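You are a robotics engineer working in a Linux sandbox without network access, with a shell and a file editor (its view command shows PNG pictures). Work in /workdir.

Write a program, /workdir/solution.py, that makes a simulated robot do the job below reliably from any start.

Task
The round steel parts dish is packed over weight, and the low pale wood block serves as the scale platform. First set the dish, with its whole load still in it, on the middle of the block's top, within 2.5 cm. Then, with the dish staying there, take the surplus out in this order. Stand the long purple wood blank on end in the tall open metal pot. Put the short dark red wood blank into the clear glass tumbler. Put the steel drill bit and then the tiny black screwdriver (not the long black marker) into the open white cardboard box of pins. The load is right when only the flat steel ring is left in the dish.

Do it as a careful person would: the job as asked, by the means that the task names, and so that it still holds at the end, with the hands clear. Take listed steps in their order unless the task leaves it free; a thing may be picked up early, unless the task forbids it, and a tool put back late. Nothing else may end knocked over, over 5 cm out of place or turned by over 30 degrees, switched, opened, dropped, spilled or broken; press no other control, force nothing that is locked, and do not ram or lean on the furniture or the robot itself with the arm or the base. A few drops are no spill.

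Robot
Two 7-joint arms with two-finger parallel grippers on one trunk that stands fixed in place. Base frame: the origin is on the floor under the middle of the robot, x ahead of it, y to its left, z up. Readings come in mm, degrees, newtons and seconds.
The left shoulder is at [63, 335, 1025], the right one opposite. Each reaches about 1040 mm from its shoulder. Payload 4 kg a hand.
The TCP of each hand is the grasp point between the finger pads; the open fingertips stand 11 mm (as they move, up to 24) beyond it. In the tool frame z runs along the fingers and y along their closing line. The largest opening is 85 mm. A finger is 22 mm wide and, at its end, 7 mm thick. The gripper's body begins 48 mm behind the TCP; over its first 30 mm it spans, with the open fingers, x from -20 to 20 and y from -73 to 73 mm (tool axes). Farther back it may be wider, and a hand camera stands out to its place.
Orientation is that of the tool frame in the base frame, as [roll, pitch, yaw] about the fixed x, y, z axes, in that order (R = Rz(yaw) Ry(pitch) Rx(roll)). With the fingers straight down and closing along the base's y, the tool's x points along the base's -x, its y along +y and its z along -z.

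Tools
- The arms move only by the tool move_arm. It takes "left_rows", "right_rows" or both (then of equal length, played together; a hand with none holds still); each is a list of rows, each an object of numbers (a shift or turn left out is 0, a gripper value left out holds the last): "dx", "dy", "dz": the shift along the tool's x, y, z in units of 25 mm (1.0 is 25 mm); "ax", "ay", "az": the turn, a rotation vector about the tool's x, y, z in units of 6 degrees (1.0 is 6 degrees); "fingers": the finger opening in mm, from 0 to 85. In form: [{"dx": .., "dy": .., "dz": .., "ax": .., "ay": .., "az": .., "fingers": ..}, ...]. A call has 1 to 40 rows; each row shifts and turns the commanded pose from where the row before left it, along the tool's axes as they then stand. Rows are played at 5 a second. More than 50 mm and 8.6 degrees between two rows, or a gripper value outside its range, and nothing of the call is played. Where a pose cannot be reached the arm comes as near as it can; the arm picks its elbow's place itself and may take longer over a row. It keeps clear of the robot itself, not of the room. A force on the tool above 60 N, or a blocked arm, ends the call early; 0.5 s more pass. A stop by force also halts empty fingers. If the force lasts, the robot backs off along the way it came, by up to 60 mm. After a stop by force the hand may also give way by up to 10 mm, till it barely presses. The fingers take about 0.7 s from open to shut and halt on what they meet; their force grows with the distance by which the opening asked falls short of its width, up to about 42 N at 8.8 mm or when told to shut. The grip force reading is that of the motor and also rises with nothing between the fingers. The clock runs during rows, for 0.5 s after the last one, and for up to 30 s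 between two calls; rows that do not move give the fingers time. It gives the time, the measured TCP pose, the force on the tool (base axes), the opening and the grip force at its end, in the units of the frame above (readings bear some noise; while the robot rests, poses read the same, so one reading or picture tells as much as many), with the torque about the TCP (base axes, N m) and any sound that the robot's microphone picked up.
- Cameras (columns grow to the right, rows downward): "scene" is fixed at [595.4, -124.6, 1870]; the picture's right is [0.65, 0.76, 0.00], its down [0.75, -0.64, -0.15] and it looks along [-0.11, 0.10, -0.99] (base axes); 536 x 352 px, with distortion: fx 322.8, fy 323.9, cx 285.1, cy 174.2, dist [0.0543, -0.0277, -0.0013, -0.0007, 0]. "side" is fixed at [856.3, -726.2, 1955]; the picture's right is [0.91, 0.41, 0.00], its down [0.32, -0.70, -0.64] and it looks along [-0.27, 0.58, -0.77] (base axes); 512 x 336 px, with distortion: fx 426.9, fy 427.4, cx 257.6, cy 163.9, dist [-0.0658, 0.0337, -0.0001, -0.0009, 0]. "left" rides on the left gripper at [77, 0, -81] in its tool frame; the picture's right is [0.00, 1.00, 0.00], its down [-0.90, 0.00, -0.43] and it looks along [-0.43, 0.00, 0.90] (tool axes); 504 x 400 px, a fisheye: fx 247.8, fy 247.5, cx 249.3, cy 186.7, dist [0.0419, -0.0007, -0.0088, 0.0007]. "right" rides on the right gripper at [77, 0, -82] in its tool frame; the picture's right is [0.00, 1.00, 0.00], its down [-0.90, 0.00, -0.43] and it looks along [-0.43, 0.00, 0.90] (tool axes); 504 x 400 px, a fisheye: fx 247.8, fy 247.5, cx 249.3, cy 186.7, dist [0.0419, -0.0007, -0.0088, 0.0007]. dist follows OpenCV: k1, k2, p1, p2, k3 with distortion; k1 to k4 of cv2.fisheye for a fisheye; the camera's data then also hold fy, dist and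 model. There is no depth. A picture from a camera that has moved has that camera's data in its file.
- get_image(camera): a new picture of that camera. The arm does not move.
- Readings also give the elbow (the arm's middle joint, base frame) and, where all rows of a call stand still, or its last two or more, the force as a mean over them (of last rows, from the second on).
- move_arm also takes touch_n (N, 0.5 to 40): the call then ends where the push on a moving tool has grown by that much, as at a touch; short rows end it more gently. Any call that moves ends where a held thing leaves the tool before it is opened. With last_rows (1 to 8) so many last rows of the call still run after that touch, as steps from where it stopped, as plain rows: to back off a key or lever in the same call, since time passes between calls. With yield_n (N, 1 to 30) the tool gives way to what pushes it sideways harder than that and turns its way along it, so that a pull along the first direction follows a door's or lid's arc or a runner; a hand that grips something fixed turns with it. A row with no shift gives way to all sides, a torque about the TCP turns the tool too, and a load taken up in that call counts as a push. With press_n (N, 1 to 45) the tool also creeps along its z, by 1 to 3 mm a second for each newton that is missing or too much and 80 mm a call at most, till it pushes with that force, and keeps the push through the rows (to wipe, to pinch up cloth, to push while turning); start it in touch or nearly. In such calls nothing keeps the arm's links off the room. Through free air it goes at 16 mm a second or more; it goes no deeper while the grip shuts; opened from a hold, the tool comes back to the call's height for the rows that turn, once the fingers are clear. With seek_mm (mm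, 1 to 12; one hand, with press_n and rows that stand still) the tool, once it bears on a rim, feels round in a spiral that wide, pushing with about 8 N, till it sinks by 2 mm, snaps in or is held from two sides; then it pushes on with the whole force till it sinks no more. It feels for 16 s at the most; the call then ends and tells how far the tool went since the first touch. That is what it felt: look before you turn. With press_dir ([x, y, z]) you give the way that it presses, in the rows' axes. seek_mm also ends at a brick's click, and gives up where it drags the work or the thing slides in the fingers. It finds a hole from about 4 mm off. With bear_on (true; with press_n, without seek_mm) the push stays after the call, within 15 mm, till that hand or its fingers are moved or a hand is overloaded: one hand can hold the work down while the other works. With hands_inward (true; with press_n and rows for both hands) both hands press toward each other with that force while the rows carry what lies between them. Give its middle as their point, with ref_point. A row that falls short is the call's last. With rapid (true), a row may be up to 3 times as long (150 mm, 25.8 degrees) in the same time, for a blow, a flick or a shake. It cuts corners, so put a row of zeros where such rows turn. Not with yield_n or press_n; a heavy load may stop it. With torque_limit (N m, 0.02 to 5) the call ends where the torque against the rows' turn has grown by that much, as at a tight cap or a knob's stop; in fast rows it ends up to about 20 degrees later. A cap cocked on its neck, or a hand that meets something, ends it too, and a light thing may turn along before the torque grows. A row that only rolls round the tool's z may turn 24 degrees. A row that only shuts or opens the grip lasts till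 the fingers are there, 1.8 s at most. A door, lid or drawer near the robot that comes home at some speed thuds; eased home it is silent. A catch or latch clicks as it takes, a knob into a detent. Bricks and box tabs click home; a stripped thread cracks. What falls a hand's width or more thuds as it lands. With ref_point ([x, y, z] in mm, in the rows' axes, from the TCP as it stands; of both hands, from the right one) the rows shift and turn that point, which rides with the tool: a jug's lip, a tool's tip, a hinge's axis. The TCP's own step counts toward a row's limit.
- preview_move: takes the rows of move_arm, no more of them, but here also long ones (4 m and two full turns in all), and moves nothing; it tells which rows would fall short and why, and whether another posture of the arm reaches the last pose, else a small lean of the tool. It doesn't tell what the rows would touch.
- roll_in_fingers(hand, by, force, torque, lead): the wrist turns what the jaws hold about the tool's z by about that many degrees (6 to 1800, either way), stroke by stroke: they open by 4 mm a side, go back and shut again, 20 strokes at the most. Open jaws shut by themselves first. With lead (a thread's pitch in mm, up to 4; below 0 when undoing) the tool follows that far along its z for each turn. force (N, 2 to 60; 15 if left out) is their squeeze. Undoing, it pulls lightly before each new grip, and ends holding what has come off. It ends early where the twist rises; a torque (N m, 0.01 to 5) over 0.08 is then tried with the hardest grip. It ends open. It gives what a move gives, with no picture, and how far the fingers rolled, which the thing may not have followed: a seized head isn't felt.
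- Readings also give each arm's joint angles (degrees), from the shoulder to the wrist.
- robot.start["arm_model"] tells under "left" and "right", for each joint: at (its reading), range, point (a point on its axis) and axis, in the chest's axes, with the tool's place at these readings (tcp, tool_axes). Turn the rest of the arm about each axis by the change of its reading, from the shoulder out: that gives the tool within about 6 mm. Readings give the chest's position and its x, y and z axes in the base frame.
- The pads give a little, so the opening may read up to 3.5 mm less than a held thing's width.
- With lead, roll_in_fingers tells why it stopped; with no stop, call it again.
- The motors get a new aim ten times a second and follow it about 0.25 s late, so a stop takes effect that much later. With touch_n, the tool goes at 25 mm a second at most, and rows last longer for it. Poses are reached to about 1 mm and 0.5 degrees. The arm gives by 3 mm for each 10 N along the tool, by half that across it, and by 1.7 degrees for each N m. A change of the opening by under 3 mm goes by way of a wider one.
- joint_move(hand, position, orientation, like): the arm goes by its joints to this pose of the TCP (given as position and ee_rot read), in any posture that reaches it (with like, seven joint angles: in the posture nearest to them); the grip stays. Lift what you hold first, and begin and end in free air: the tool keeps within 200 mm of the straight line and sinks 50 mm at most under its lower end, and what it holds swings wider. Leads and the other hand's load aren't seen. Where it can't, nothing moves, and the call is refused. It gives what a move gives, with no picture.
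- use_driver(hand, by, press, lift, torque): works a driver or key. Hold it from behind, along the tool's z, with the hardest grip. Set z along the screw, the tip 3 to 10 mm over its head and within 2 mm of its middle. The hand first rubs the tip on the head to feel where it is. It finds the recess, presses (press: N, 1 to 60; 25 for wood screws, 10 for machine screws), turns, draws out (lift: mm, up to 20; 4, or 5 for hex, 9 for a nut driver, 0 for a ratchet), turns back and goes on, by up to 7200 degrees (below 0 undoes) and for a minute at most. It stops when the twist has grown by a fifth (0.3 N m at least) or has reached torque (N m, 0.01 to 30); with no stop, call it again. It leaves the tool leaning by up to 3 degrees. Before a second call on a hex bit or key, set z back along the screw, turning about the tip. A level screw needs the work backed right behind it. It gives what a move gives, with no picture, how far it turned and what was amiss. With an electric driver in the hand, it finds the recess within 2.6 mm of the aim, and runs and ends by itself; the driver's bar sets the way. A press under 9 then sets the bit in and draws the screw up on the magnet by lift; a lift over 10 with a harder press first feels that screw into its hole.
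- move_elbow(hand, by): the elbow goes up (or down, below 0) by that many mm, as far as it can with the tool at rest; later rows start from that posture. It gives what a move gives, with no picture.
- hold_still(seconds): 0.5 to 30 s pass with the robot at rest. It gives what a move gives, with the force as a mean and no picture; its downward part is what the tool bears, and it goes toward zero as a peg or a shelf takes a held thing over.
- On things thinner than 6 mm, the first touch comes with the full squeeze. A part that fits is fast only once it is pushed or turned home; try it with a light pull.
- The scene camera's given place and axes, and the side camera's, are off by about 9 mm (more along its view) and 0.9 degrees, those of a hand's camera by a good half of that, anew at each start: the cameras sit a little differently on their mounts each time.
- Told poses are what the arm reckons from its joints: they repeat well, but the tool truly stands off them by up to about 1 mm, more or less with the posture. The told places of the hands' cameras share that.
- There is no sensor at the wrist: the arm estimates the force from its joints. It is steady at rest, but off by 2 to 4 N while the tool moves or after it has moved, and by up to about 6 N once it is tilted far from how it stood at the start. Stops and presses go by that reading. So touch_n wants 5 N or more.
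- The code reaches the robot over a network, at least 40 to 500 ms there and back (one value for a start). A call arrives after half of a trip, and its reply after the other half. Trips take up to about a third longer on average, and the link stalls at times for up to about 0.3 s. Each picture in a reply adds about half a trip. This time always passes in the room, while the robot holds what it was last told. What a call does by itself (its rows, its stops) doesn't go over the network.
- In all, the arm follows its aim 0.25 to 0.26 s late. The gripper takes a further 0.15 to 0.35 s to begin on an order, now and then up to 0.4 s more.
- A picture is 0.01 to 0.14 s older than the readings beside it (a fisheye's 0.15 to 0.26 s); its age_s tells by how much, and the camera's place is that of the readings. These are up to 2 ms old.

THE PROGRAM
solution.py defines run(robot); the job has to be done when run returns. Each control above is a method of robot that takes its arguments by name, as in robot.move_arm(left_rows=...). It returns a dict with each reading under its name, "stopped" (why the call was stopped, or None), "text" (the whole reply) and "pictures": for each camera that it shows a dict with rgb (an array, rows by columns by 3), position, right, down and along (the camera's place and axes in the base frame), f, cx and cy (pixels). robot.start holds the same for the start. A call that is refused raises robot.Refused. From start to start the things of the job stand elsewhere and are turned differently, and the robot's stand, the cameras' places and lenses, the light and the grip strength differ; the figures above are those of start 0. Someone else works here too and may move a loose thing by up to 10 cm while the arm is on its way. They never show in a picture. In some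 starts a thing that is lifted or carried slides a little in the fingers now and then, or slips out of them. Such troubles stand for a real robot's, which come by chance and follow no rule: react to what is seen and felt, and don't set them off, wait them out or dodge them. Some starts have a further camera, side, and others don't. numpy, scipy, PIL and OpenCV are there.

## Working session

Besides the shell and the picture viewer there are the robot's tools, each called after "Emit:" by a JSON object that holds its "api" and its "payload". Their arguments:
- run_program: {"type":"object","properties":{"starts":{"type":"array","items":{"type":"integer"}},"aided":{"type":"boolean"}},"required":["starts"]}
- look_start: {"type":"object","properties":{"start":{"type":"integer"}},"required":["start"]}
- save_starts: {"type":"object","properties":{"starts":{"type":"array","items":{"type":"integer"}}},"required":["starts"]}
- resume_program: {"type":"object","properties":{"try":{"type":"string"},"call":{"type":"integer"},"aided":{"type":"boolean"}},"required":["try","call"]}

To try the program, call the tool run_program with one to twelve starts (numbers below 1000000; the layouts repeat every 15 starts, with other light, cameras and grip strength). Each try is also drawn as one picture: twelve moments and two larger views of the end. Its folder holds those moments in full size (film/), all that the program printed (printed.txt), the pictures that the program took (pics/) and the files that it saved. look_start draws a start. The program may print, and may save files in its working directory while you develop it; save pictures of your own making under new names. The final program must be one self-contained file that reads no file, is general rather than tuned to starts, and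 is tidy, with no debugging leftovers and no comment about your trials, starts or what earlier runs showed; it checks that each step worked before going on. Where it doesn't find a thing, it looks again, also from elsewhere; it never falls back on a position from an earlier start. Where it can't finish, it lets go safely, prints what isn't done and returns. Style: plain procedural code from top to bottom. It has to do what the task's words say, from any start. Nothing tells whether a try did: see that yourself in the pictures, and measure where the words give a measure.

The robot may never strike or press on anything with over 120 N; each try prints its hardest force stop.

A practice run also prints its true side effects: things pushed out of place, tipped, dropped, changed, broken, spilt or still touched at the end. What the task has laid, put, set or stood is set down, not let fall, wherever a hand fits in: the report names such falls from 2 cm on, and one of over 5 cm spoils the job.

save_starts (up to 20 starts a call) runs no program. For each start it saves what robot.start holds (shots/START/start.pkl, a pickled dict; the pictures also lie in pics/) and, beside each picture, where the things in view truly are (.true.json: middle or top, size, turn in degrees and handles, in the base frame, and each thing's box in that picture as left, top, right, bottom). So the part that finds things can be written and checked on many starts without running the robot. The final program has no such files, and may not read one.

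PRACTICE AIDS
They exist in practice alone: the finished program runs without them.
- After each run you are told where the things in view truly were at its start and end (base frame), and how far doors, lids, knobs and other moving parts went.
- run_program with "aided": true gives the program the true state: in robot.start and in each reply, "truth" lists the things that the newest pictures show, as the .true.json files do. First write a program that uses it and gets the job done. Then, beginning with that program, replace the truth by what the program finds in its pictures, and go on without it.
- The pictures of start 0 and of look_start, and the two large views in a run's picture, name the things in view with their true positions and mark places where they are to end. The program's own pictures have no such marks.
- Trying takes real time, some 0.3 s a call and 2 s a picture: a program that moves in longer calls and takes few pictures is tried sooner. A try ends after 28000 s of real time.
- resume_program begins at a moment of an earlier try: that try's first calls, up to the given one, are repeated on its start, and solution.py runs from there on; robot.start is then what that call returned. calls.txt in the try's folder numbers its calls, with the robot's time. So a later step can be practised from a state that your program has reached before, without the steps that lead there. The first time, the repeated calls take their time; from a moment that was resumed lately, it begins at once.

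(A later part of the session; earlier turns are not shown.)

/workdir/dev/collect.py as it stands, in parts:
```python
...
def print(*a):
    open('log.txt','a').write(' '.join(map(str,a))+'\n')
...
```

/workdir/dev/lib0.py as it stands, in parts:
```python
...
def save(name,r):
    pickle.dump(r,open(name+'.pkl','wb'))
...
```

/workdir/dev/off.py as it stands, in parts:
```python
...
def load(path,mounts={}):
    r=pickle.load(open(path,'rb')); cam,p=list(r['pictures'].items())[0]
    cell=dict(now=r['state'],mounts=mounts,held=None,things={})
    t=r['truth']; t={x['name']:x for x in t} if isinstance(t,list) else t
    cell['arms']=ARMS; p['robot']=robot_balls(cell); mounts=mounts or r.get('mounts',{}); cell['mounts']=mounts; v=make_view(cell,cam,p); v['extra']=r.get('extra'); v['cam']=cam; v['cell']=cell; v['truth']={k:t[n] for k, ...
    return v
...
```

View /workdir/runs/017_start87/film.png

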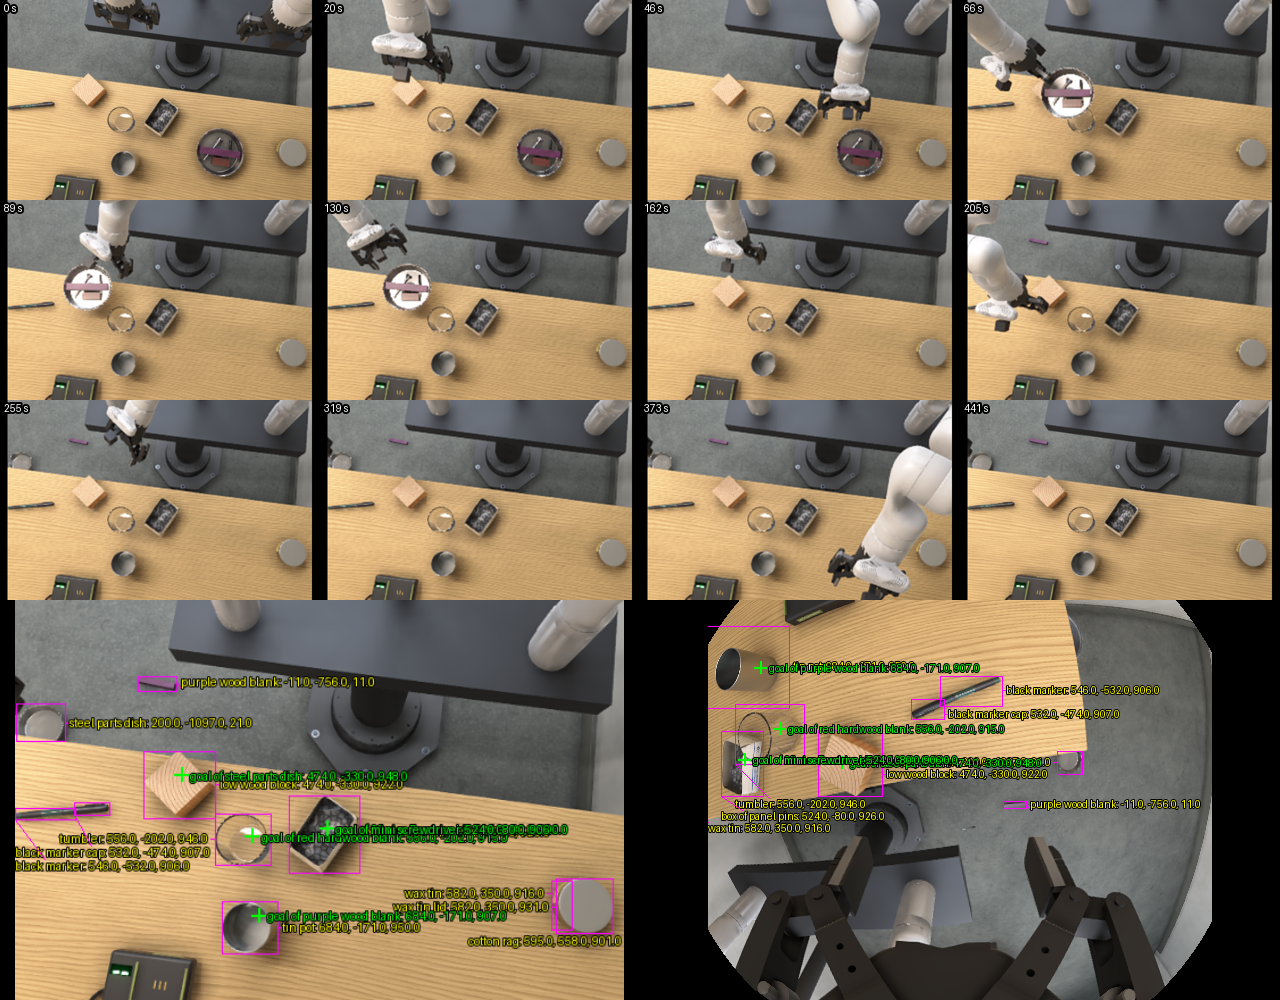

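```bash
cd /workdir; python3 - <<'E'
from PIL import Image, ImageDraw
import json,glob
n=['055_right','065_right','069_right','074_right','080_right','084_right','089_right','094_right','099_right','103_right','108_right','113_right']
W=Image.new('RGB',(504*4,400*3))
for i,k in enumerate(n):
    im=Image.open(f'runs/017_start87/pics/{k}.png').convert('RGB')
    j=json.load(open(f'runs/017_start87/pics/{k}.json'))
    ImageDraw.Draw(im).text((5,5),k,fill=(255,255,0))
    W.paste(im,((i%4)*504,(i//4)*400))
    print(k,{a:j[a] for a in j if a in('position','along','right','t','time')})
W.save('/tmp/a.png')
E
cat src/h_see.py
```

```text
055_right {'position': [482.3, -457.5, 1074.9], 'right': [-0.4581, -0.7852, -0.4167], 'along': [-0.2034, 0.5489, -0.8108]}
065_right {'position': [467.7, -326.3, 1185.9], 'right': [-0.5535, -0.8328, -0.0033], 'along': [-0.0503, 0.0373, -0.9981]}
069_right {'position': [519.1, -350.5, 1135.8], 'right': [-0.5294, -0.8484, 0.0057], 'along': [-0.2287, 0.1362, -0.9639]}
074_right {'position': [439.4, -272.0, 1135.4], 'right': [-0.5274, -0.8497, -0.0026], 'along': [-0.0534, 0.0362, -0.9979]}
080_right {'position': [441.0, -169.6, 1065.9], 'right': [0.665, -0.6624, 0.3452], 'along': [-0.0838, -0.5252, -0.8468]}
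084_right {'position': [511.6, -269.9, 1134.5], 'right': [0.6217, -0.7833, 0.0002], 'along': [-0.21, -0.1668, -0.9634]}
089_right {'position': [430.9, -347.9, 1135.5], 'right': [0.6241, -0.7813, -0.0014], 'along': [-0.046, -0.035, -0.9984]}
094_right {'position': [605.1, -358.6, 1064.0], 'right': [0.6646, -0.6635, -0.3435], 'along': [-0.5263, -0.0894, -0.8456]}
099_right {'position': [468.9, -410.6, 1135.0], 'right': [0.5769, -0.8168, 0.0041], 'along': [-0.0492, -0.0398, -0.998]}
103_right {'position': [547.2, -329.2, 1136.4], 'right': [0.0134, -0.9999, -0.0009], 'along': [-0.2656, -0.0028, -0.9641]}
108_right {'position': [524.3, -471.9, 1064.3], 'right': [-0.0003, -0.9385, -0.3451], 'along': [-0.4325, 0.3112, -0.8461]}
113_right {'position': [447.7, -274.2, 1135.6], 'right': [-0.053, -0.9986, -0.0016], 'along': [-0.2638, 0.0156, -0.9645]}


# ---------------------------------------------------------------- keeping track of the things

def search(views, name, floor, low, high):
    """The likeliest pose of a thing on a floor within a rectangle, and its fit."""
    if name in BLANKS:
        return find_blank(views, name, floor, low, high)
    return find_outline(views, name, floor + HALF[name][2], low, high)


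def locate(cell, views, name, low, high, floor=BENCH):
    """Looks for a thing on a floor within a rectangle, and notes its pose if it is there."""
    pose, fit = search(views, name, floor, low, high) if views else (None, 0)
    if fit > FOUND[name]:
        cell["things"][name] = pose
    return fit > FOUND[name]


def relocate(cell, views, name):
    """Finds an upright thing again, where it last stood or around there; what lies in it moves along."""
    things = cell["things"]
    old = things[name]
    floors = {BENCH, floor_of("block", things["block"])} if name == "dish" else {BENCH}
    for reach in (10, 120):
        for floor in sorted(floors, key=lambda z: abs(z + HALF[name][2] - old[2, 3])):
            pose, fit = search(views, name, floor, old[:2, 3] - reach, old[:2, 3] + reach)
            if fit > 0.11 and edge_fit(views, name, pose[None])[0] > CONFIRMED[name]:
                for part in contents(things, name):
                    things[part] = shift(place_of(pose) - place_of(old)) @ things[part]
                things[name] = pose
                return True
    return False


def is_missing(views, name, pose, needed):
    """Whether the needed number of points on a thing's noted rim are in plain view, and yet show no edge."""
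    marks = edge_marks(views, name, shift(vec(*grid(np.arange(-4, 5), np.arange(-4, 5)))) @ pose)
    return np.sum(~np.isnan(marks), (0, 2)).min() >= needed and average(marks, (0, 2), 4).max() < 0.47


def shows_elsewhere(cell, views, name):
    """Whether the pictures show the thing away from its noted place; only then is the note changed."""
    before = dict(cell["things"])
    if relocate(cell, views, name) and apart(before[name], cell["things"][name]) > 12:
        return True
    cell["things"].update(before)
    return False


def keep_track(cell):
    """Follows the vessels in the fixed camera's picture; tells whether one of them has been moved."""
    held = {cell["held"]: tool(cell, cell["busy"]) @ cell["hold"]} if cell["held"] else {}
    views = blot([look(cell, "scene")], held)
    missing = [name for name in VESSELS if is_missing(views, name, cell["things"][name], 20)]
    return any([shows_elsewhere(cell, views, name) for name in missing])


def read_dish(cell, views, names):
    """Looks for these parts in the dish, and gives the names of those that are there."""
    dish, found = cell["things"]["dish"], []
    low, high, floor = dish[:2, 3] - 45, dish[:2, 3] + 45, floor_of("dish", dish)
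    for group in ("purple",), ("red",), RODS, ("ring",):
        group = [name for name in group if name in names]
        if len(group) > 1:
            bit, screwdriver = (search(views, name, floor, low, high)[1] for name in group)
            group = group[::-1] if screwdriver > 1.2 * bit else group
        for name in group:
            if locate(cell, views, name, low, high, floor):
                found.append(name)
                views = blot(views, {name: cell["things"][name]})
    return found


def refit(views, name, pose, axes, spread):
    """Improves a pose by small shifts and turns along the given axes."""
    fit = blank_fit if name in BLANKS else edge_fit
    spread = np.array(spread, float)

    def moved(p):
        return axes @ shift(p[..., :3]) @ spin(p[..., 3:]) @ np.linalg.inv(axes) @ pose

    def score(p, blur):
        return fit(views, name, moved(p), blur) - 0.004 * np.sum((p / (spread + 0.01)) ** 2, -1)

    rough, _ = best_fit(lambda p: score(p, 2.5), np.zeros(6), 1.5 * spread, 5, 300)
    best, best_score = best_fit(lambda p: score(p, 1), rough, spread / 2, 8, 150)
    return moved(best), best_score


def survey(cell):
    """Looks over the whole bench with both hands, each time from other places; at first sights their cameras in."""
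    views, aside = [], (0, 110, -70)[cell["surveys"] % 3]
    cell["surveys"] += 1
    for hand in HANDS[::-1]:
        pair = []
        for x, y, inward, lean in ((480, 220, 0, 25), (690, 140, 12, 37)):
            pose = shift(vec(x, SIDE[hand] * (y + aside), 1220)) @ pointing(-SIDE[hand] * inward, lean)
            travel(cell, hand, pose, fingers=85)
            pair.append(look(cell, hand))
        if hand not in cell["mounts"]:
            both = dict(pair[1], grey=(pair[0]["grey"] + pair[1]["grey"]) / 2)
            cell["mounts"][hand] = mount_error(both, tool(cell, hand))
            pair = [make_view(cell, hand, view["picture"]) for view in pair]
        views += pair
    return views


def sight_in(cell, view):
    """Works out how the fixed camera sits off its told place, from where the upright things show in its picture."""
    def score(p, blur):
        to_told = view["pose"] @ np.linalg.inv(view["pose"] @ standing(p))
        return sum(edge_fit([view], name, to_told @ cell["things"][name], blur) for name in UPRIGHTS)

    rough, _ = best_fit(lambda p: score(p, 2), np.zeros(4), (20, 20, 12, 0.8), 5, 1500)
    cell["mounts"]["scene"] = standing(best_fit(lambda p: score(p, 1), rough, (3, 3, 8, 0.4), 8, 200)[0])


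def inspect(cell, name, count=1, turn=None):
    """Close pictures of a thing from different sides, shunning sides that were used lately."""
    options = {}
    for hand in [cell["busy"]] if cell["held"] else HANDS:
        outward = heading(place_of(cell["things"][name]) - vec(63, 335 * SIDE[hand]))
        turns = pointing(*grid(outward + np.array([-35, 0, 35]), (10, 22, 35, 50))) if turn is None else turn[None]
        options[hand] = viewpoints(cell, hand, name, shift(-place_of(turns)) @ turns)
    hand = min(options, key=lambda hand: options[hand][2].min() + 3 * (hand != cell["busy"]))
    (poses, bearings, costs), views = options[hand], []
    for seen, bearing in cell["sides used"]:
        costs = costs + 2.5 * (seen == name) * (bearings @ bearing > 0.97)
    for _ in range(count + 2):
        choice = np.argmin(costs + np.linalg.norm((poses - tool(cell, hand)) * (1, 1, 1, 0.004), axis=(1, 2)))
        if len(views) == count or costs[choice] == np.inf:
            break
        if travel(cell, hand, poses[choice], fingers=None if cell["held"] else 85):
            views.append(look(cell, hand))
            cell["sides used"].append((name, bearings[choice]))
        elif cell["held"] and not holding(cell):
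            break
        costs = costs + 10 * (bearings @ bearings[choice] > 0.9)
    return views


def look_for(cell, name, count=1):
    """Close pictures in which an upright thing has been found again; the whole bench is searched if it has gone."""
    for attempt in range(3):
        if attempt == 2:
            locate(cell, survey(cell), name, *BENCH_AREA)
        views = inspect(cell, name, count)
        if views and relocate(cell, views, name):
            return views
    return []


def find_on_bench(cell, name):
    """Looks for a part on the bench, around where it was last; it has to show twice, and outside the box of pins."""
    things, last = cell["things"], cell["things"][name]
    for reach in (130, 20):
        spot = things[name][:2, 3]
        if not locate(cell, inspect(cell, name, 2), name, spot - reach, spot + reach) or is_in(things, name, "box"):
            things[name] = last
            return False
    return True


def find(cell, name):
    """Notes where the dish or a part now lies, and what lies beside it; tells whether it was found."""
    things = cell["things"]
    strayed = name in cell["handled"] and not is_in(things, name, "dish")
    if strayed and find_on_bench(cell, name):
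        return True
    views = look_for(cell, "dish", 2)
    if views and name in ["dish"] + read_dish(cell, views, [part for part in JOBS if part not in cell["done"]]):
        return True
    if name in BLANKS:
        return locate(cell, survey(cell), name, *BENCH_AREA) and find_on_bench(cell, name)
    return name in cell["handled"] and name in RODS and not strayed and find_on_bench(cell, name)
```

View /tmp/a.png

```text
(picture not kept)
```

```bash
cd /workdir; cat src/a_head.py src/b_geom.py src/c_move.py
```

```text
"""Sets the loaded parts dish on the wood block, then sorts its surplus into pot, tumbler and pin box.

Lengths are in mm and angles in degrees, in the robot's base frame. A pose is a 4 x 4 matrix, and most
helpers take whole stacks of poses. A thing's pose is that of its middle, with x along its length.
The dict `cell` holds the robot, its readings and what has been seen.

Each step finds its thing with a hand camera, plans a grip and a set-down that both keep clear of the
rest, looks at the place again on the way, sets the thing down by touch, and checks the result.
"""
import cv2
import numpy as np
from scipy.spatial.transform import Rotation

HANDS = ("right", "left")
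SIDE = {"right": -1.0, "left": 1.0}
UP = np.array([0.0, 0.0, 1.0])
# Height of the bench top, and the corners of the part of it that the arms can work on.
BENCH = 900.0
BENCH_AREA = (400, -600), (1020, 500)

UPRIGHTS = ("dish", "block", "pot", "tumbler", "box")
VESSELS = ("pot", "tumbler", "box")
BLANKS = ("purple", "red")
RODS = ("bit", "screwdriver")
ROUND = ("dish", "pot", "tumbler", "ring")

# Half sizes; for vessels also the depth of the hollow and how the wall flares.
HALF = {"dish": (75, 75, 21), "block": (38, 38, 22.5), "pot": (36, 36, 50), "tumbler": (40, 40, 46),
        "box": (53, 34, 26), "purple": (63.5, 10.4, 10.8), "red": (28, 11.1, 11.2),
        "bit": (45.5, 5, 7.5), "screwdriver": (44, 4.5, 4.5), "ring": (19, 19, 1)}
DEPTH = {"dish": 28, "pot": 96, "tumbler": 80, "box": 48}
FLARE = {"dish": 0.4, "tumbler": 0.06}

# Where a top edge shows in pictures, as half sizes.
RIM = {"dish": (75.3, 75.3, 19.5), "block": (38.2, 38.2, 22), "pot": (35.6, 35.6, 48.3), "tumbler": (39, 39, 45.5),
       "box": (49.5, 31.5, 28), "ring": (18.5, 18.5, 1)}
# One side of a rod's outline, as straight pieces: start, end and number of points.
PROFILE = {"bit": [((-22, 4.7), (44, 4.7), 12), ((-45, 1), (-45, 8), 3), ((-44, 10), (-33, 10), 5),
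                   ((-31, 9), (-31, 6), 2), ((45.5, 3), (45.5, 1), 2)],
           "screwdriver": [((-41, 4.4), (0, 4.2), 12), ((-44, 0.5), (-44, 2.5), 2), ((6, 1.5), (42, 1.5), 10)]}
# Tone against the bench (log brightness, red/green, green/blue) and its spread.
TONE = {"dish": ((-0.3, -0.13, -0.37), (2.0, 0.3, 0.15)), "block": ((0.23, -0.03, -0.15), (0.35, 0.15, 0.08)),
        "pot": ((-1.0, -0.16, -0.35), (0.7, 0.25, 0.17)), "tumbler": ((0.0, -0.01, -0.03), (0.45, 0.15, 0.1)),
        "box": ((-0.65, -0.17, -0.35), (0.55, 0.2, 0.15)), "ring": ((0.0, -0.25, -0.5), (2.0, 0.2, 0.15)),
        "bit": ((0.1, -0.18, -0.4), (1.2, 0.25, 0.2)), "screwdriver": ((-1.2, -0.2, -0.42), (0.7, 0.25, 0.2))}
# The tone of grey, and the direction in which each blank's tone lies from it.
GREY = (0.0, -0.13, -0.33)
HUE = {"purple": -43, "red": 13}

# Each thing and where it goes, in the order of the task.
JOBS = {"dish": "block", "purple": "pot", "red": "tumbler", "bit": "box", "screwdriver": "box"}
LOAD = ("purple", "red", "bit", "screwdriver", "ring")
# Grips to choose from: places along the part, leans of the tool, openings, and the fingertips' height
# over the part's underside.
GRIPS = {"purple": ((-48, -40, -30), (30, 40, 50), (38, 30), 3.0),
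         "red": ((-19, -14, -8), (30, 40, 50, 60), (36, 30), 2.0),
         "bit": ((-8, 0, 8), (-40, -28, -15, 0, 15, 28, 40), (24, 18), 3.3),
         "screwdriver": ((-14, -22), (-40, -28, -15, 0, 15, 28, 40), (22, 17), 1.7)}
# Places along a part for any grip that fits, when none of the above does.
HANDLES = {"purple": (-48, -24, 0), "red": (-16, -8, 0), "bit": (-12, 0, 14, 28), "screwdriver": (-8, -16, -24, -32)}
# The finger opening while a thing is held, and the one that lets it go.
HELD = {"dish": (0.8, 9), "purple": (17, 26), "red": (17, 26), "bit": (5.5, 13), "screwdriver": (5, 11)}
RELEASE = {"dish": 24, "purple": 34, "red": 28, "bit": 17, "screwdriver": 17}
# The fit from which a thing counts as found in a search, and as confirmed in a close picture.
FOUND = {"dish": 0.17, "block": 0.15, "pot": 0.23, "tumbler": 0.15, "box": 0.15, "purple": 0.4, "red": 0.4,
         "bit": 0.14, "screwdriver": 0.12, "ring": 0.1}
CONFIRMED = {"dish": 0.28, "block": 0.29, "pot": 0.47, "tumbler": 0.36, "box": 0.38, "purple": 0.3, "red": 0.35,
             "bit": 0.13, "screwdriver": 0.2}


# ---------------------------------------------------------------- geometry

def unit(v):
    return v / (np.linalg.norm(v, axis=-1, keepdims=True) + 1e-9)


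def dot(a, b):
    return np.sum(a * b, axis=-1)


def vec(x=0.0, y=0.0, z=0.0):
    return np.stack(np.broadcast_arrays(x, y, z), -1).astype(float)


def grid(*values):
    """Every combination of the values, one flat array for each."""
    return [g.ravel() for g in np.meshgrid(*values, indexing="ij")]


def shift(v):
    pose = np.tile(np.eye(4), np.shape(v)[:-1] + (1, 1))
    pose[..., :3, 3] = v
    return pose


def spin(rotation_vector):
    v = np.asarray(rotation_vector, float)
    pose = shift(v * 0)
    pose[..., :3, :3] = Rotation.from_rotvec(v.reshape(-1, 3), degrees=True).as_matrix().reshape(v.shape + (3,))
    return pose


def standing(p):
    """Upright poses from x, y, z and yaw."""
    return shift(p[..., :3]) @ spin(vec(z=p[..., 3]))


def place_of(pose):
    return pose[..., :3, 3]


def heading(v):
    return np.degrees(np.arctan2(v[..., 1], v[..., 0]))


def apply(pose, points):
    """Points that are given in a pose's frame, as they lie outside it."""
    return points @ np.swapaxes(pose[..., :3, :3], -1, -2) + pose[..., None, :3, 3]


def turn_between(a, b):
    """The rotation vector from a to b, in a's axes."""
    return Rotation.from_matrix(a[:3, :3].T @ b[:3, :3]).as_rotvec(degrees=True)


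def pointing(azimuth, tilt, roll=0.0):
    """Tool leaning by tilt from straight down towards azimuth; at roll 0 its camera is on the upper side."""
    return spin(vec(z=azimuth)) @ spin(vec(y=-np.asarray(tilt))) @ spin(vec(x=180)) @ spin(vec(z=roll))


def line(a, b, step, turn=8.0):
    """Evenly spaced poses after a, up to b."""
    rotation, way = turn_between(a, b), place_of(b) - place_of(a)
    count = max(1, int(np.ceil(max(np.linalg.norm(way) / step, np.linalg.norm(rotation) / turn))))
    part = np.arange(1, count + 1)[:, None] / count
    return shift(way * part) @ a @ spin(rotation * part)


# ---------------------------------------------------------------- reach

def angle_about(a, b, axis):
    return np.degrees(np.arctan2(dot(np.cross(a, b), axis), dot(a, b)))


def posture(cell, hand, poses):
    """Easiest elbow-up joint angles for each pose, and their strain (infinite when out of reach)."""
    model = cell["arms"][hand]
    points = np.array(model["point"] + [model["tcp"]]) + cell["now"]["chest position"]
    upper, fore, grasp = np.linalg.norm(np.diff(points[1::2], axis=0), axis=1)
    side = SIDE[hand]
    along, across = poses[..., None, :3, 2], poses[..., None, :3, 1]
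    reach = place_of(poses)[..., None, :] - grasp * along - points[1]
    span = np.linalg.norm(reach, axis=-1, keepdims=True)
    swivel = np.tile([-40.0, -20.0, 0.0, 20.0, 40.0], 2)
    branch = np.repeat([1.0, -1.0], 5)
    level = unit(np.cross(UP, reach))
    hinge = level * np.cos(np.radians(swivel))[:, None]
    hinge += np.cross(unit(reach), level) * np.sin(np.radians(swivel))[:, None]
    cosine = np.clip((upper ** 2 + span ** 2 - fore ** 2) / (2 * upper * span), -1, 1)
    arm = unit(reach) * cosine + np.cross(unit(reach), hinge) * np.sqrt(1 - cosine ** 2)
    forearm = unit(reach - upper * arm)
    wrist = unit(np.cross(forearm, along)) * branch[:, None]
    ahead = np.where(dot(arm, reach * [1, 1, 0]) < 0, -1.0, 1.0)[..., None]
    shoulder = unit(np.cross(UP, arm)) * ahead
    joints = np.stack([side * angle_about(vec(y=1), shoulder, -UP), angle_about(UP, arm, shoulder),
                       side * angle_about(shoulder, hinge, arm), angle_about(arm, forearm, hinge),
                       side * angle_about(hinge, wrist, forearm), angle_about(forearm, along, wrist),
                       side * angle_about(-wrist, across, along)], -1)
    limits = np.array(model["range"])
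    spare = np.minimum(joints - limits[:, 0], limits[:, 1] - joints) - [0, 0, 0, 10, 0, 0, 0] * (joints < 60)
    spare = spare[..., 3:] / [1.0, 2.0, 0.7, 2.0]
    strain = np.sum(np.clip(1 - spare / 35, 0, None) ** 2, -1) * 4 + (swivel / 45) ** 2 + (joints[..., 4] / 130) ** 2
    strain += np.clip(1 - np.abs(joints[..., 5]) / 20, 0, None) + (branch < 0) * 0.5
    elbow_out = side * (points[1][1] + upper * arm[..., 1])
    strain[(spare.min(-1) < 6) | (elbow_out > 560)] = np.inf
    best = strain.argmin(-1)[..., None]
    return np.take_along_axis(joints, best[..., None], -2)[..., 0, :], np.take_along_axis(strain, best, -1)[..., 0]


# ---------------------------------------------------------------- moving

def act(cell, control, **arguments):
    """Calls one of the robot's controls and keeps its readings; a refusal counts as a stop."""
    try:
        reply = getattr(cell["robot"], control)(**arguments)
    except cell["robot"].Refused as refusal:
        return {"stopped": f"refused: {refusal}"}
    cell["now"].update(reply)
    return reply


def tool(cell, hand):
    pose = shift(np.array(cell["now"][hand + "_position"], float))
    pose[:3, :3] = Rotation.from_euler("xyz", cell["now"][hand + "_ee_rot"], degrees=True).as_matrix()
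    return pose


def opening(cell, hand):
    return cell["now"][hand + "_gripper_width"]


def rows_for(start, poses):
    """The rows of move_arm that lead through the poses."""
    rows = []
    for pose in poses:
        values = np.r_[(place_of(pose) - place_of(start)) @ start[:3, :3] / 25, turn_between(start, pose) / 6]
        rows.append(dict(zip(("dx", "dy", "dz", "ax", "ay", "az"), values.tolist())))
        start = pose
    return rows


def follow(cell, hand, poses, fingers=None, touch=None):
    """Moves through the poses; gives the reason if the move was cut short."""
    options = {} if touch is None else {"touch_n": touch}
    for first in range(0, len(poses), 40):
        rows = rows_for(poses[first - 1] if first else tool(cell, hand), poses[first:first + 40])
        if fingers is not None:
            rows[0]["fingers"] = float(fingers)
        stopped = act(cell, "move_arm", **{hand + "_rows": rows}, **options)["stopped"]
        if stopped:
            return stopped
    return None


def set_fingers(cell, hand, width):
    act(cell, "move_arm", **{hand + "_rows": [{"fingers": float(width)}, {}]})


def reachable(cell, hand, poses):
    picked = poses[::-1][::len(poses) // 40 + 1][::-1]
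    reply = act(cell, "preview_move", **{hand + "_rows": rows_for(tool(cell, hand), picked)})
    return "text" in reply and "fall short" not in reply["text"]


def raised(pose, by):
    return shift(UP * by) @ pose


def sweep(a, b, axis, twist, step):
    """Poses from a to b that tilt the tool's axis the short way, and twist about it by about the given angle."""
    first, last = a[:3, :3] @ axis, b[:3, :3] @ axis
    tilt = unit(np.cross(first, last)) * np.degrees(np.arccos(np.clip(first @ last, -1, 1)))
    roll = turn_between(spin(tilt) @ a, b) @ axis
    roll += 360 * round((twist - roll) / 360)
    way = place_of(b) - place_of(a)
    count = int(np.hypot(np.linalg.norm(way) / step, np.hypot(np.linalg.norm(tilt), roll) / min(8, step / 4))) + 1
    part = np.convolve(np.ones(count), np.ones(3)).cumsum()[:, None] / (3 * count)
    return shift(place_of(a) + way * part) @ spin(tilt * part) @ shift(-place_of(a)) @ a @ spin(axis * roll * part)


def route(cell, hand, goal, twist):
    """A path to the goal that rises just enough to pass over everything."""
    start, balls = tool(cell, hand), tool_balls(cell, hand)
    axis, step = (cell["hold"][:3, 2], 18) if cell["held"] == "dish" else (UP, 28 if cell["held"] else 45)
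    for level in min(start[2, 3], goal[2, 3]) + np.arange(0, 200, 15):
        a, b = (raised(end, max(level - end[2, 3], 0)) for end in (start, goal))
        across = sweep(a, b, axis, twist, step)
        if clearance(obstacles(cell), across, balls).min() > 18 and lowest(across, balls).min() > BENCH + 55:
            break
    return np.concatenate([line(start, a, step), across, line(b, goal, step), [goal]])


def swing(cell, hand, goal):
    """Goes by the joints to high above the goal, into the easiest posture."""
    balls, start = tool_balls(cell, hand), tool(cell, hand)
    lifted, high = (raised(end, max(BENCH + 200 - lowest(end, balls), 0)) for end in (start, goal))
    follow(cell, hand, line(start, lifted, 30))
    act(cell, "joint_move", hand=hand, position=place_of(high).tolist(), like=posture(cell, hand, high)[0].tolist(),
        orientation=Rotation.from_matrix(high[:3, :3]).as_euler("xyz", degrees=True).tolist())


def travel(cell, hand, goal, then=(), fingers=None):
    """Brings the tool to the goal, in a posture from which it can go on through the further poses."""
    other = HANDS[1 - HANDS.index(hand)]
    if cell["busy"] == other:
        park(cell, other)
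    cell["busy"] = hand
    level = cell["held"] == "dish"
    for attempt in range(2):
        wrist = (posture(cell, hand, goal)[0][6] - cell["now"][hand + "_joint angles"][6]) * SIDE[hand]
        for twist in (0,) if level else (wrist, 0):
            path = route(cell, hand, goal, twist)
            if reachable(cell, hand, np.array([*path, *then])):
                return not follow(cell, hand, path, fingers)
        if attempt or level:
            return False
        swing(cell, hand, goal)


def park(cell, hand):
    """Takes an empty hand out of the way, to its own side."""
    cell["busy"] = None
    travel(cell, hand, shift(vec(440, SIDE[hand] * 500, 1200)) @ pointing(SIDE[hand] * 10, 10), fingers=85)
    cell["busy"] = None


def unwind_wrists(cell):
    """Rolls both tools half round, so that their cameras are on the far side."""
    rows = {}
    for hand in HANDS:
        wound = SIDE[hand] * cell["now"][hand + "_joint angles"][6]
        rows[hand + "_rows"] = [{"az": -wound / 48, "fingers": 85.0}] * 8
    act(cell, "move_arm", **rows)
```

```bash
cd /workdir; cat src/i_job.py src/d_shape.py
```

```text
# ---------------------------------------------------------------- picking up and setting down

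def holding(cell):
    """Whether the held thing is still between the fingers."""
    low, high = HELD[cell["held"]]
    return low < opening(cell, cell["busy"]) < high


def note_release(cell):
    """Notes that the held thing has left the hand, and where."""
    things, name = cell["things"], cell["held"]
    carry = tool(cell, cell["busy"]) @ cell["hold"] @ np.linalg.inv(things[name])
    for part in [name] + (contents(things, name) if name == "dish" else []):
        things[part] = carry @ things[part]
    cell["held"], cell["sides used"] = None, []


def lower(cell, goal):
    """Moves gently to the goal until something is touched; gives the distance that is left."""
    hand = cell["busy"]
    follow(cell, hand, line(tool(cell, hand), goal, 5), touch=8)
    return np.linalg.norm(place_of(goal) - place_of(tool(cell, hand)))


def let_go(cell):
    """Opens the fingers a little and draws the hand out."""
    hand, name = cell["busy"], cell["held"]
    note_release(cell)
    set_fingers(cell, hand, RELEASE[name])
    now = tool(cell, hand)
    follow(cell, hand, line(now, shift((-now[:3, 2] if name == "dish" else UP) * 65) @ now, 13))


def pick(cell, name):
    """Grips and lifts a thing that has just been seen; gives the plan, or None if that did not work."""
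    things = cell["things"]
    plan = best_dish_transfer(cell) if name == "dish" else best_part_transfer(cell, name)
    if plan["cost"] == np.inf:
        return None
    hand, grip, seen = plan["hand"], plan["grip"], things[name]
    back = -grip[:3, 2] if name == "dish" else UP
    onward = line(raised(grip, 90), raised(plan["release"], 60), 40) if name == "dish" else [raised(grip, 60)]
    if not travel(cell, hand, shift(back * 55) @ grip, [grip, *onward], plan["width"]):
        cell["failed grips"].append(grip)
        return None
    views = [look(cell, hand)]
    for thing in ["dish", name] if name in contents(things, "dish") else [name]:
        spread = (1.5, 1.5, 0, 0, 0, 0) if thing == "dish" else (0.3, 2, 0, 0, 0, 1.5)
        pose, fit = refit(views, thing, things[thing], things[thing], spread)
        if fit < CONFIRMED[thing]:
            cell["failed grips"].append(grip)
            return None
    if keep_track(cell):
        return None
    things[name], grip = pose, pose @ np.linalg.inv(seen) @ grip
    follow(cell, hand, line(tool(cell, hand), shift(back * 35) @ grip, 10))
    if lower(cell, grip) < (2 if name in RODS else 5):
        set_fingers(cell, hand, 0)
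        cell["held"], cell["hold"] = name, np.linalg.inv(tool(cell, hand)) @ pose
        if holding(cell):
            follow(cell, hand, sweep(tool(cell, hand), raised(grip, 45), UP, 0, 9))
            cell["sides used"] = []
            keep_track(cell)
            return dict(plan, grip=grip)
        cell["held"] = None
        set_fingers(cell, hand, plan["width"])
    cell["failed grips"].append(grip)
    follow(cell, hand, line(tool(cell, hand), shift(back * 55) @ grip, 15))
    return None


def see_hold(cell, views, correct=True):
    """Corrects how the held thing sits in the fingers, and gives the pictures with it blotted out."""
    name, now = cell["held"], tool(cell, cell["busy"])
    if correct:
        spread = (3, 0.5, 2, 2 if name == "dish" else 0, 4, 0)
        pose, _ = refit(views, name, now @ cell["hold"], now @ shift(vec(z=15)), spread)
        cell["hold"] = np.linalg.inv(now) @ pose
    return blot(views, {name: now @ cell["hold"]})


def hover(cell, plan):
    """Brings the held thing to just over its place, as hold and place are now known."""
    things, name, hand = cell["things"], cell["held"], cell["busy"]
    places = spots_for(things, name, plan["yaw"])
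    release, cost = best_release(cell, things, hand, name, cell["hold"], places, plan["release"])
    if cost == np.inf:
        return False
    top = things[JOBS[name]][2, 3] + HALF[JOBS[name]][2]
    above = raised(release, top + 22 - lowest(release, tool_balls(cell, hand)))
    plan["release"], now = release, tool(cell, hand)
    if apart(now, above) < 15 and np.linalg.norm(turn_between(now, above)) < 10:
        return not follow(cell, hand, line(now, above, 10))
    return travel(cell, hand, above, [release])


def set_down(cell, release):
    """Lowers the held thing into its place; a rod that catches on the rim is eased along its length."""
    is_rod = cell["held"] in RODS
    left = lower(cell, raised(release, -2))
    for nudge in (0, 9, -9):
        if is_rod and 14 <= left < 34 and holding(cell):
            goal = shift(nudge * (release @ cell["hold"])[:3, 0] * (1, 1, 0)) @ release
            lower(cell, raised(goal, left + 4))
            left = lower(cell, raised(goal, -2))
    return left < (34 if is_rod else 14)


def put(cell, plan):
    """Takes the held thing to its place and lets go of it there, if that can be done."""
    things, hand, name = cell["things"], cell["busy"], cell["held"]
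    goal = JOBS[name]
    for _ in range(4):
        views = inspect(cell, goal, turn=plan["release"]) if holding(cell) else []
        if not (views and holding(cell) and relocate(cell, see_hold(cell, views), goal) and hover(cell, plan)):
            continue
        views = see_hold(cell, [look(cell, hand)], name not in RODS)
        gone = is_missing(views, goal, things[goal], 8) if goal in VESSELS else shows_elsewhere(cell, views, goal)
        if gone or not holding(cell) or not hover(cell, plan):
            continue
        above = tool(cell, hand)
        if set_down(cell, plan["release"]) and holding(cell):
            let_go(cell)
            return
        if holding(cell):
            follow(cell, hand, line(tool(cell, hand), above, 15))


def put_aside(cell, plan):
    """Sets the held thing down where the dish first stood, else where it was taken, else on whatever is below it."""
    hand, name, release = cell["busy"], cell["held"], plan["release"]
    if not plan["layover"]:
        release, cost = best_release(cell, cell["things"], hand, name, cell["hold"], layover_spots(cell, name))
        release = release if cost < np.inf else raised(plan["grip"], 2)
    if not travel(cell, hand, raised(release, 60), [release]):
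        release = raised(tool(cell, hand), BENCH - lowest(tool(cell, hand), tool_balls(cell, hand)))
    if holding(cell):
        lower(cell, release)
        let_go(cell)


# ---------------------------------------------------------------- the job

def dish_is_placed(cell):
    dish, block = cell["things"]["dish"], cell["things"]["block"]
    return dish[2, 3] > floor_of("block", block) + 10 and apart(dish, block) < 18


def has_arrived(cell, name):
    """Looks whether a thing that has left the hand is in its place.

    Rods sink out of sight among the pins, so for them the box has to stand where they were let go.
    """
    things, goal = cell["things"], JOBS[name]
    if name == "dish":
        views = blot(look_for(cell, name), {name: things[name]})
        return bool(views) and dish_is_placed(cell) and not shows_elsewhere(cell, views, goal)
    released = things.pop(name)
    views = look_for(cell, goal)
    things[name] = released
    if name in RODS or not views:
        return bool(views) and is_in(things, name, goal)
    spot, rim = things[goal][:2, 3], things[goal][2, 3] + HALF[goal][2]
    z = rim + 10 if name == "purple" else floor_of(goal, things[goal]) + 15
    return len(colour_patch(views, name, z, spot - 28, spot + 28)) > 50


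def do_step(cell, name):
    """Brings one thing to its place, trying again from wherever it lies."""
    cell["failed grips"], misses = [], 0
    for _ in range(9):
        if find(cell, name):
            if name == "dish" and name not in cell["handled"]:
                cell["free spot"] = cell["things"][name][:2, 3]
            plan = pick(cell, name)
            if plan is None:
                continue
            if not plan["layover"]:
                put(cell, plan)
            if cell["held"] and holding(cell):
                put_aside(cell, plan)
            if cell["held"]:
                note_release(cell)
            cell["handled"].append(name)
        else:
            misses += 1
        if name in cell["handled"] and has_arrived(cell, name):
            return True
        if misses == 3:
            break
    return False


def find_uprights(cell):
    """Finds the dish, the block and the vessels; tells whether all of them were found."""
    overview = look(cell, "scene")
    unwind_wrists(cell)
    for _ in range(3):
        views = survey(cell)
        if all([name in cell["things"] or locate(cell, views, name, *BENCH_AREA) for name in UPRIGHTS]):
            sight_in(cell, overview)
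            return True
    return False


def last_look(cell):
    """What is amiss with the dish and its load."""
    views = look_for(cell, "dish", 2)
    if not views:
        return ["the dish was not seen at the end"]
    left = read_dish(cell, views, LOAD)
    faults = [f"the {name} part seems to be in the dish still" for name in left if name != "ring"]
    if "ring" not in left:
        faults.append("the ring was not seen in the dish")
    if not dish_is_placed(cell):
        faults.append("the dish is not on the middle of the block")
    return faults


def run(robot):
    cell = {"robot": robot, "now": dict(robot.start), "arms": robot.start["arm_model"], "mounts": {}, "things": {},
            "busy": None, "held": None, "hold": None, "free spot": None, "done": [], "handled": [],
            "failed grips": [], "sides used": [], "surveys": 0}
    if find_uprights(cell):
        for name in JOBS:
            if do_step(cell, name):
                cell["done"].append(name)
            elif name not in RODS or is_in(cell["things"], name, "dish"):
                break  # Only a rod that has left the dish may have sunk out of sight among the pins.
    faults = [f"{name} to {goal}" for name, goal in JOBS.items() if name not in cell["done"]]
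    if not faults and last_look(cell):
        faults = last_look(cell)
    park(cell, cell["busy"])
    print("Not done: " + "; ".join(faults) if faults else "Done: only the ring is left in the dish on the block.")


# ---------------------------------------------------------------- shapes and clearance

def fingertip(width):
    """How far the fingertips stand beyond the TCP at this opening."""
    return 11 + 0.94 * (np.sqrt(57.15 ** 2 - (width / 2 - 4.9) ** 2) - 43)


def hand_balls(width):
    """The gripper as balls (x, y, z, radius) in the tool frame."""
    pad, tip = width / 2, fingertip(width)
    bend = np.arcsin(37.6 / 57.15) - np.arcsin((pad - 4.9) / 57.15) - 0.12
    knuckle = (30.6 + 31.7 * np.cos(bend), -83.4 + 31.7 * np.sin(bend))
    # Each link: its two ends as (y, z), the number of balls along it, their x values and their radius.
    links = [((pad + 3.5, tip - 3.5), (pad + 3.5, tip - 35), 7, (-7.5, 0, 7.5), 3.5),
             ((pad + 8, tip - 12), (pad + 8, tip - 36), 4, (-4, 4), 4.5),
             ((pad + 9, tip - 45), (12.7, -77), 4, (-12, 12), 7.0),
             ((pad + 16, tip - 47), (pad + 25, tip - 51), 2, (-7, 7), 7.0),
             ((pad + 25, tip - 51), knuckle, 6, (-7, 7), 7.5),
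             ((0, -60), (28, -60), 3, (-9, 9), 12.0),
             ((20, -74), (20, -92), 2, (0,), 24.0)]
    balls = [(x, side * y, z, radius) for a, b, count, xs, radius in links
             for y, z in np.linspace(a, b, count) for x in xs for side in (1, -1)]
    body = [(0, 0, -112, 38), (0, 0, -145, 45), (0, 0, -190, 48), (0, 0, -240, 48), (80, 0, -101, 25),
            (50, 0, -115, 22), (-42, 0, -100, 22), (58, 24, -154, 26), (58, -24, -154, 26)]
    return np.array(balls + body)


def thing_balls(name):
    """A thing that gets carried, as balls in its own frame."""
    if name == "dish":
        around = spin(vec(z=np.arange(0, 360, 9)))[:, :3, 0]
        rings = [np.c_[around * radius + UP * z, np.full(40, size)] for radius, z, size in ((70, 15, 6), (54, 0, 12))]
        return np.r_[rings[0], rings[1], [(0, 0, 0, 21)], rings[1][::4] * (0.6, 0.6, 1, 1.75)]
    length, radius = HALF[name][0], HALF[name][1]
    if name in BLANKS:
        x, y, z = grid(np.linspace(5 - length, length - 5, int(length / 4)), (-6, 6), (-5.5, 5.5))
        return np.c_[x, y, z, x * 0 + 6]
    x = np.linspace(radius - length, length - radius, 15)
    return np.r_[np.c_[vec(x), x * 0 + radius], [(-36, 0, 0, 9.5)] if name == "bit" else np.zeros((0, 4))]


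def ridden(pose, balls):
    """Balls that ride on a pose, as they lie outside it."""
    return np.c_[apply(pose, balls[:, :3]), balls[:, 3]]


def tool_balls(cell, hand):
    """The gripper as it stands, with what it holds."""
    balls = hand_balls(opening(cell, hand))
    return np.r_[balls, ridden(cell["hold"], thing_balls(cell["held"]))] if cell["held"] else balls


def robot_balls(cell):
    """Both arms with their grippers, in the base frame."""
    balls = []
    for hand in HANDS:
        pose, elbow = tool(cell, hand), cell["now"][hand + "_elbow"]
        shoulder = np.add(cell["arms"][hand]["point"][1], cell["now"]["chest position"])
        arm = np.linspace([shoulder, place_of(pose) - 310 * pose[:3, 2]], [elbow, elbow], 12).reshape(-1, 3)
        balls += [ridden(pose, hand_balls(opening(cell, hand))), np.c_[arm, np.full(24, 68)]]
    return np.concatenate(balls)


def lowest(poses, balls):
    """For each pose, the height of the lowest point of the balls riding on it."""
    return (apply(poses, balls[:, :3])[..., 2] - balls[:, 3]).min(-1)


def floor_of(name, pose):
    """Height of the face on which a thing bears others."""
    return pose[2, 3] + HALF[name][2] - DEPTH.get(name, 0)


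def distance_to(name, pose, points):
    """Distance of points from a solid thing, or from a vessel's wall."""
    local = (points - place_of(pose)) @ pose[:3, :3]
    half = np.array(HALF[name])
    above = local[..., 2] - half[2]
    if name in ROUND:
        aside = np.hypot(local[..., 0], local[..., 1]) - half[0]
    else:
        a, b = np.abs(local[..., 0]) - half[0], np.abs(local[..., 1]) - half[1]
        aside = np.where((a > 0) & (b > 0), np.hypot(a, b), np.maximum(a, b))
    aside = aside - FLARE.get(name, 0) * np.minimum(above, 0)
    over = np.abs(local[..., 2]) - half[2]
    if name in DEPTH:
        return np.hypot(aside + 1, np.maximum(over, 0)) - 1
    return np.where((aside > 0) & (over > 0), np.hypot(aside, over), np.maximum(aside, over))


def clearance(things, poses, balls):
    """For each pose, the smallest gap between the balls riding on it and the things or the bench."""
    points = apply(poses, balls[:, :3])
    gaps = points[..., 2] - BENCH
    for name, pose in things.items():
        gaps = np.minimum(gaps, distance_to(name, pose, points))
    return (gaps - balls[:, 3]).min(-1)


def without(things, *names):
    return {name: pose for name, pose in things.items() if name not in names}


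def apart(a, b):
    """The level distance between two poses."""
    return np.linalg.norm(a[:2, 3] - b[:2, 3])


def is_in(things, name, vessel):
    return name in things and bool(apart(things[name], things[vessel]) < HALF[vessel][1] - 5)


def contents(things, vessel):
    return [name for name in LOAD if is_in(things, name, vessel)]


def obstacles(cell):
    """All things but what is being carried."""
    load = contents(cell["things"], "dish") if cell["held"] == "dish" else []
    return without(cell["things"], cell["held"], *load)
```

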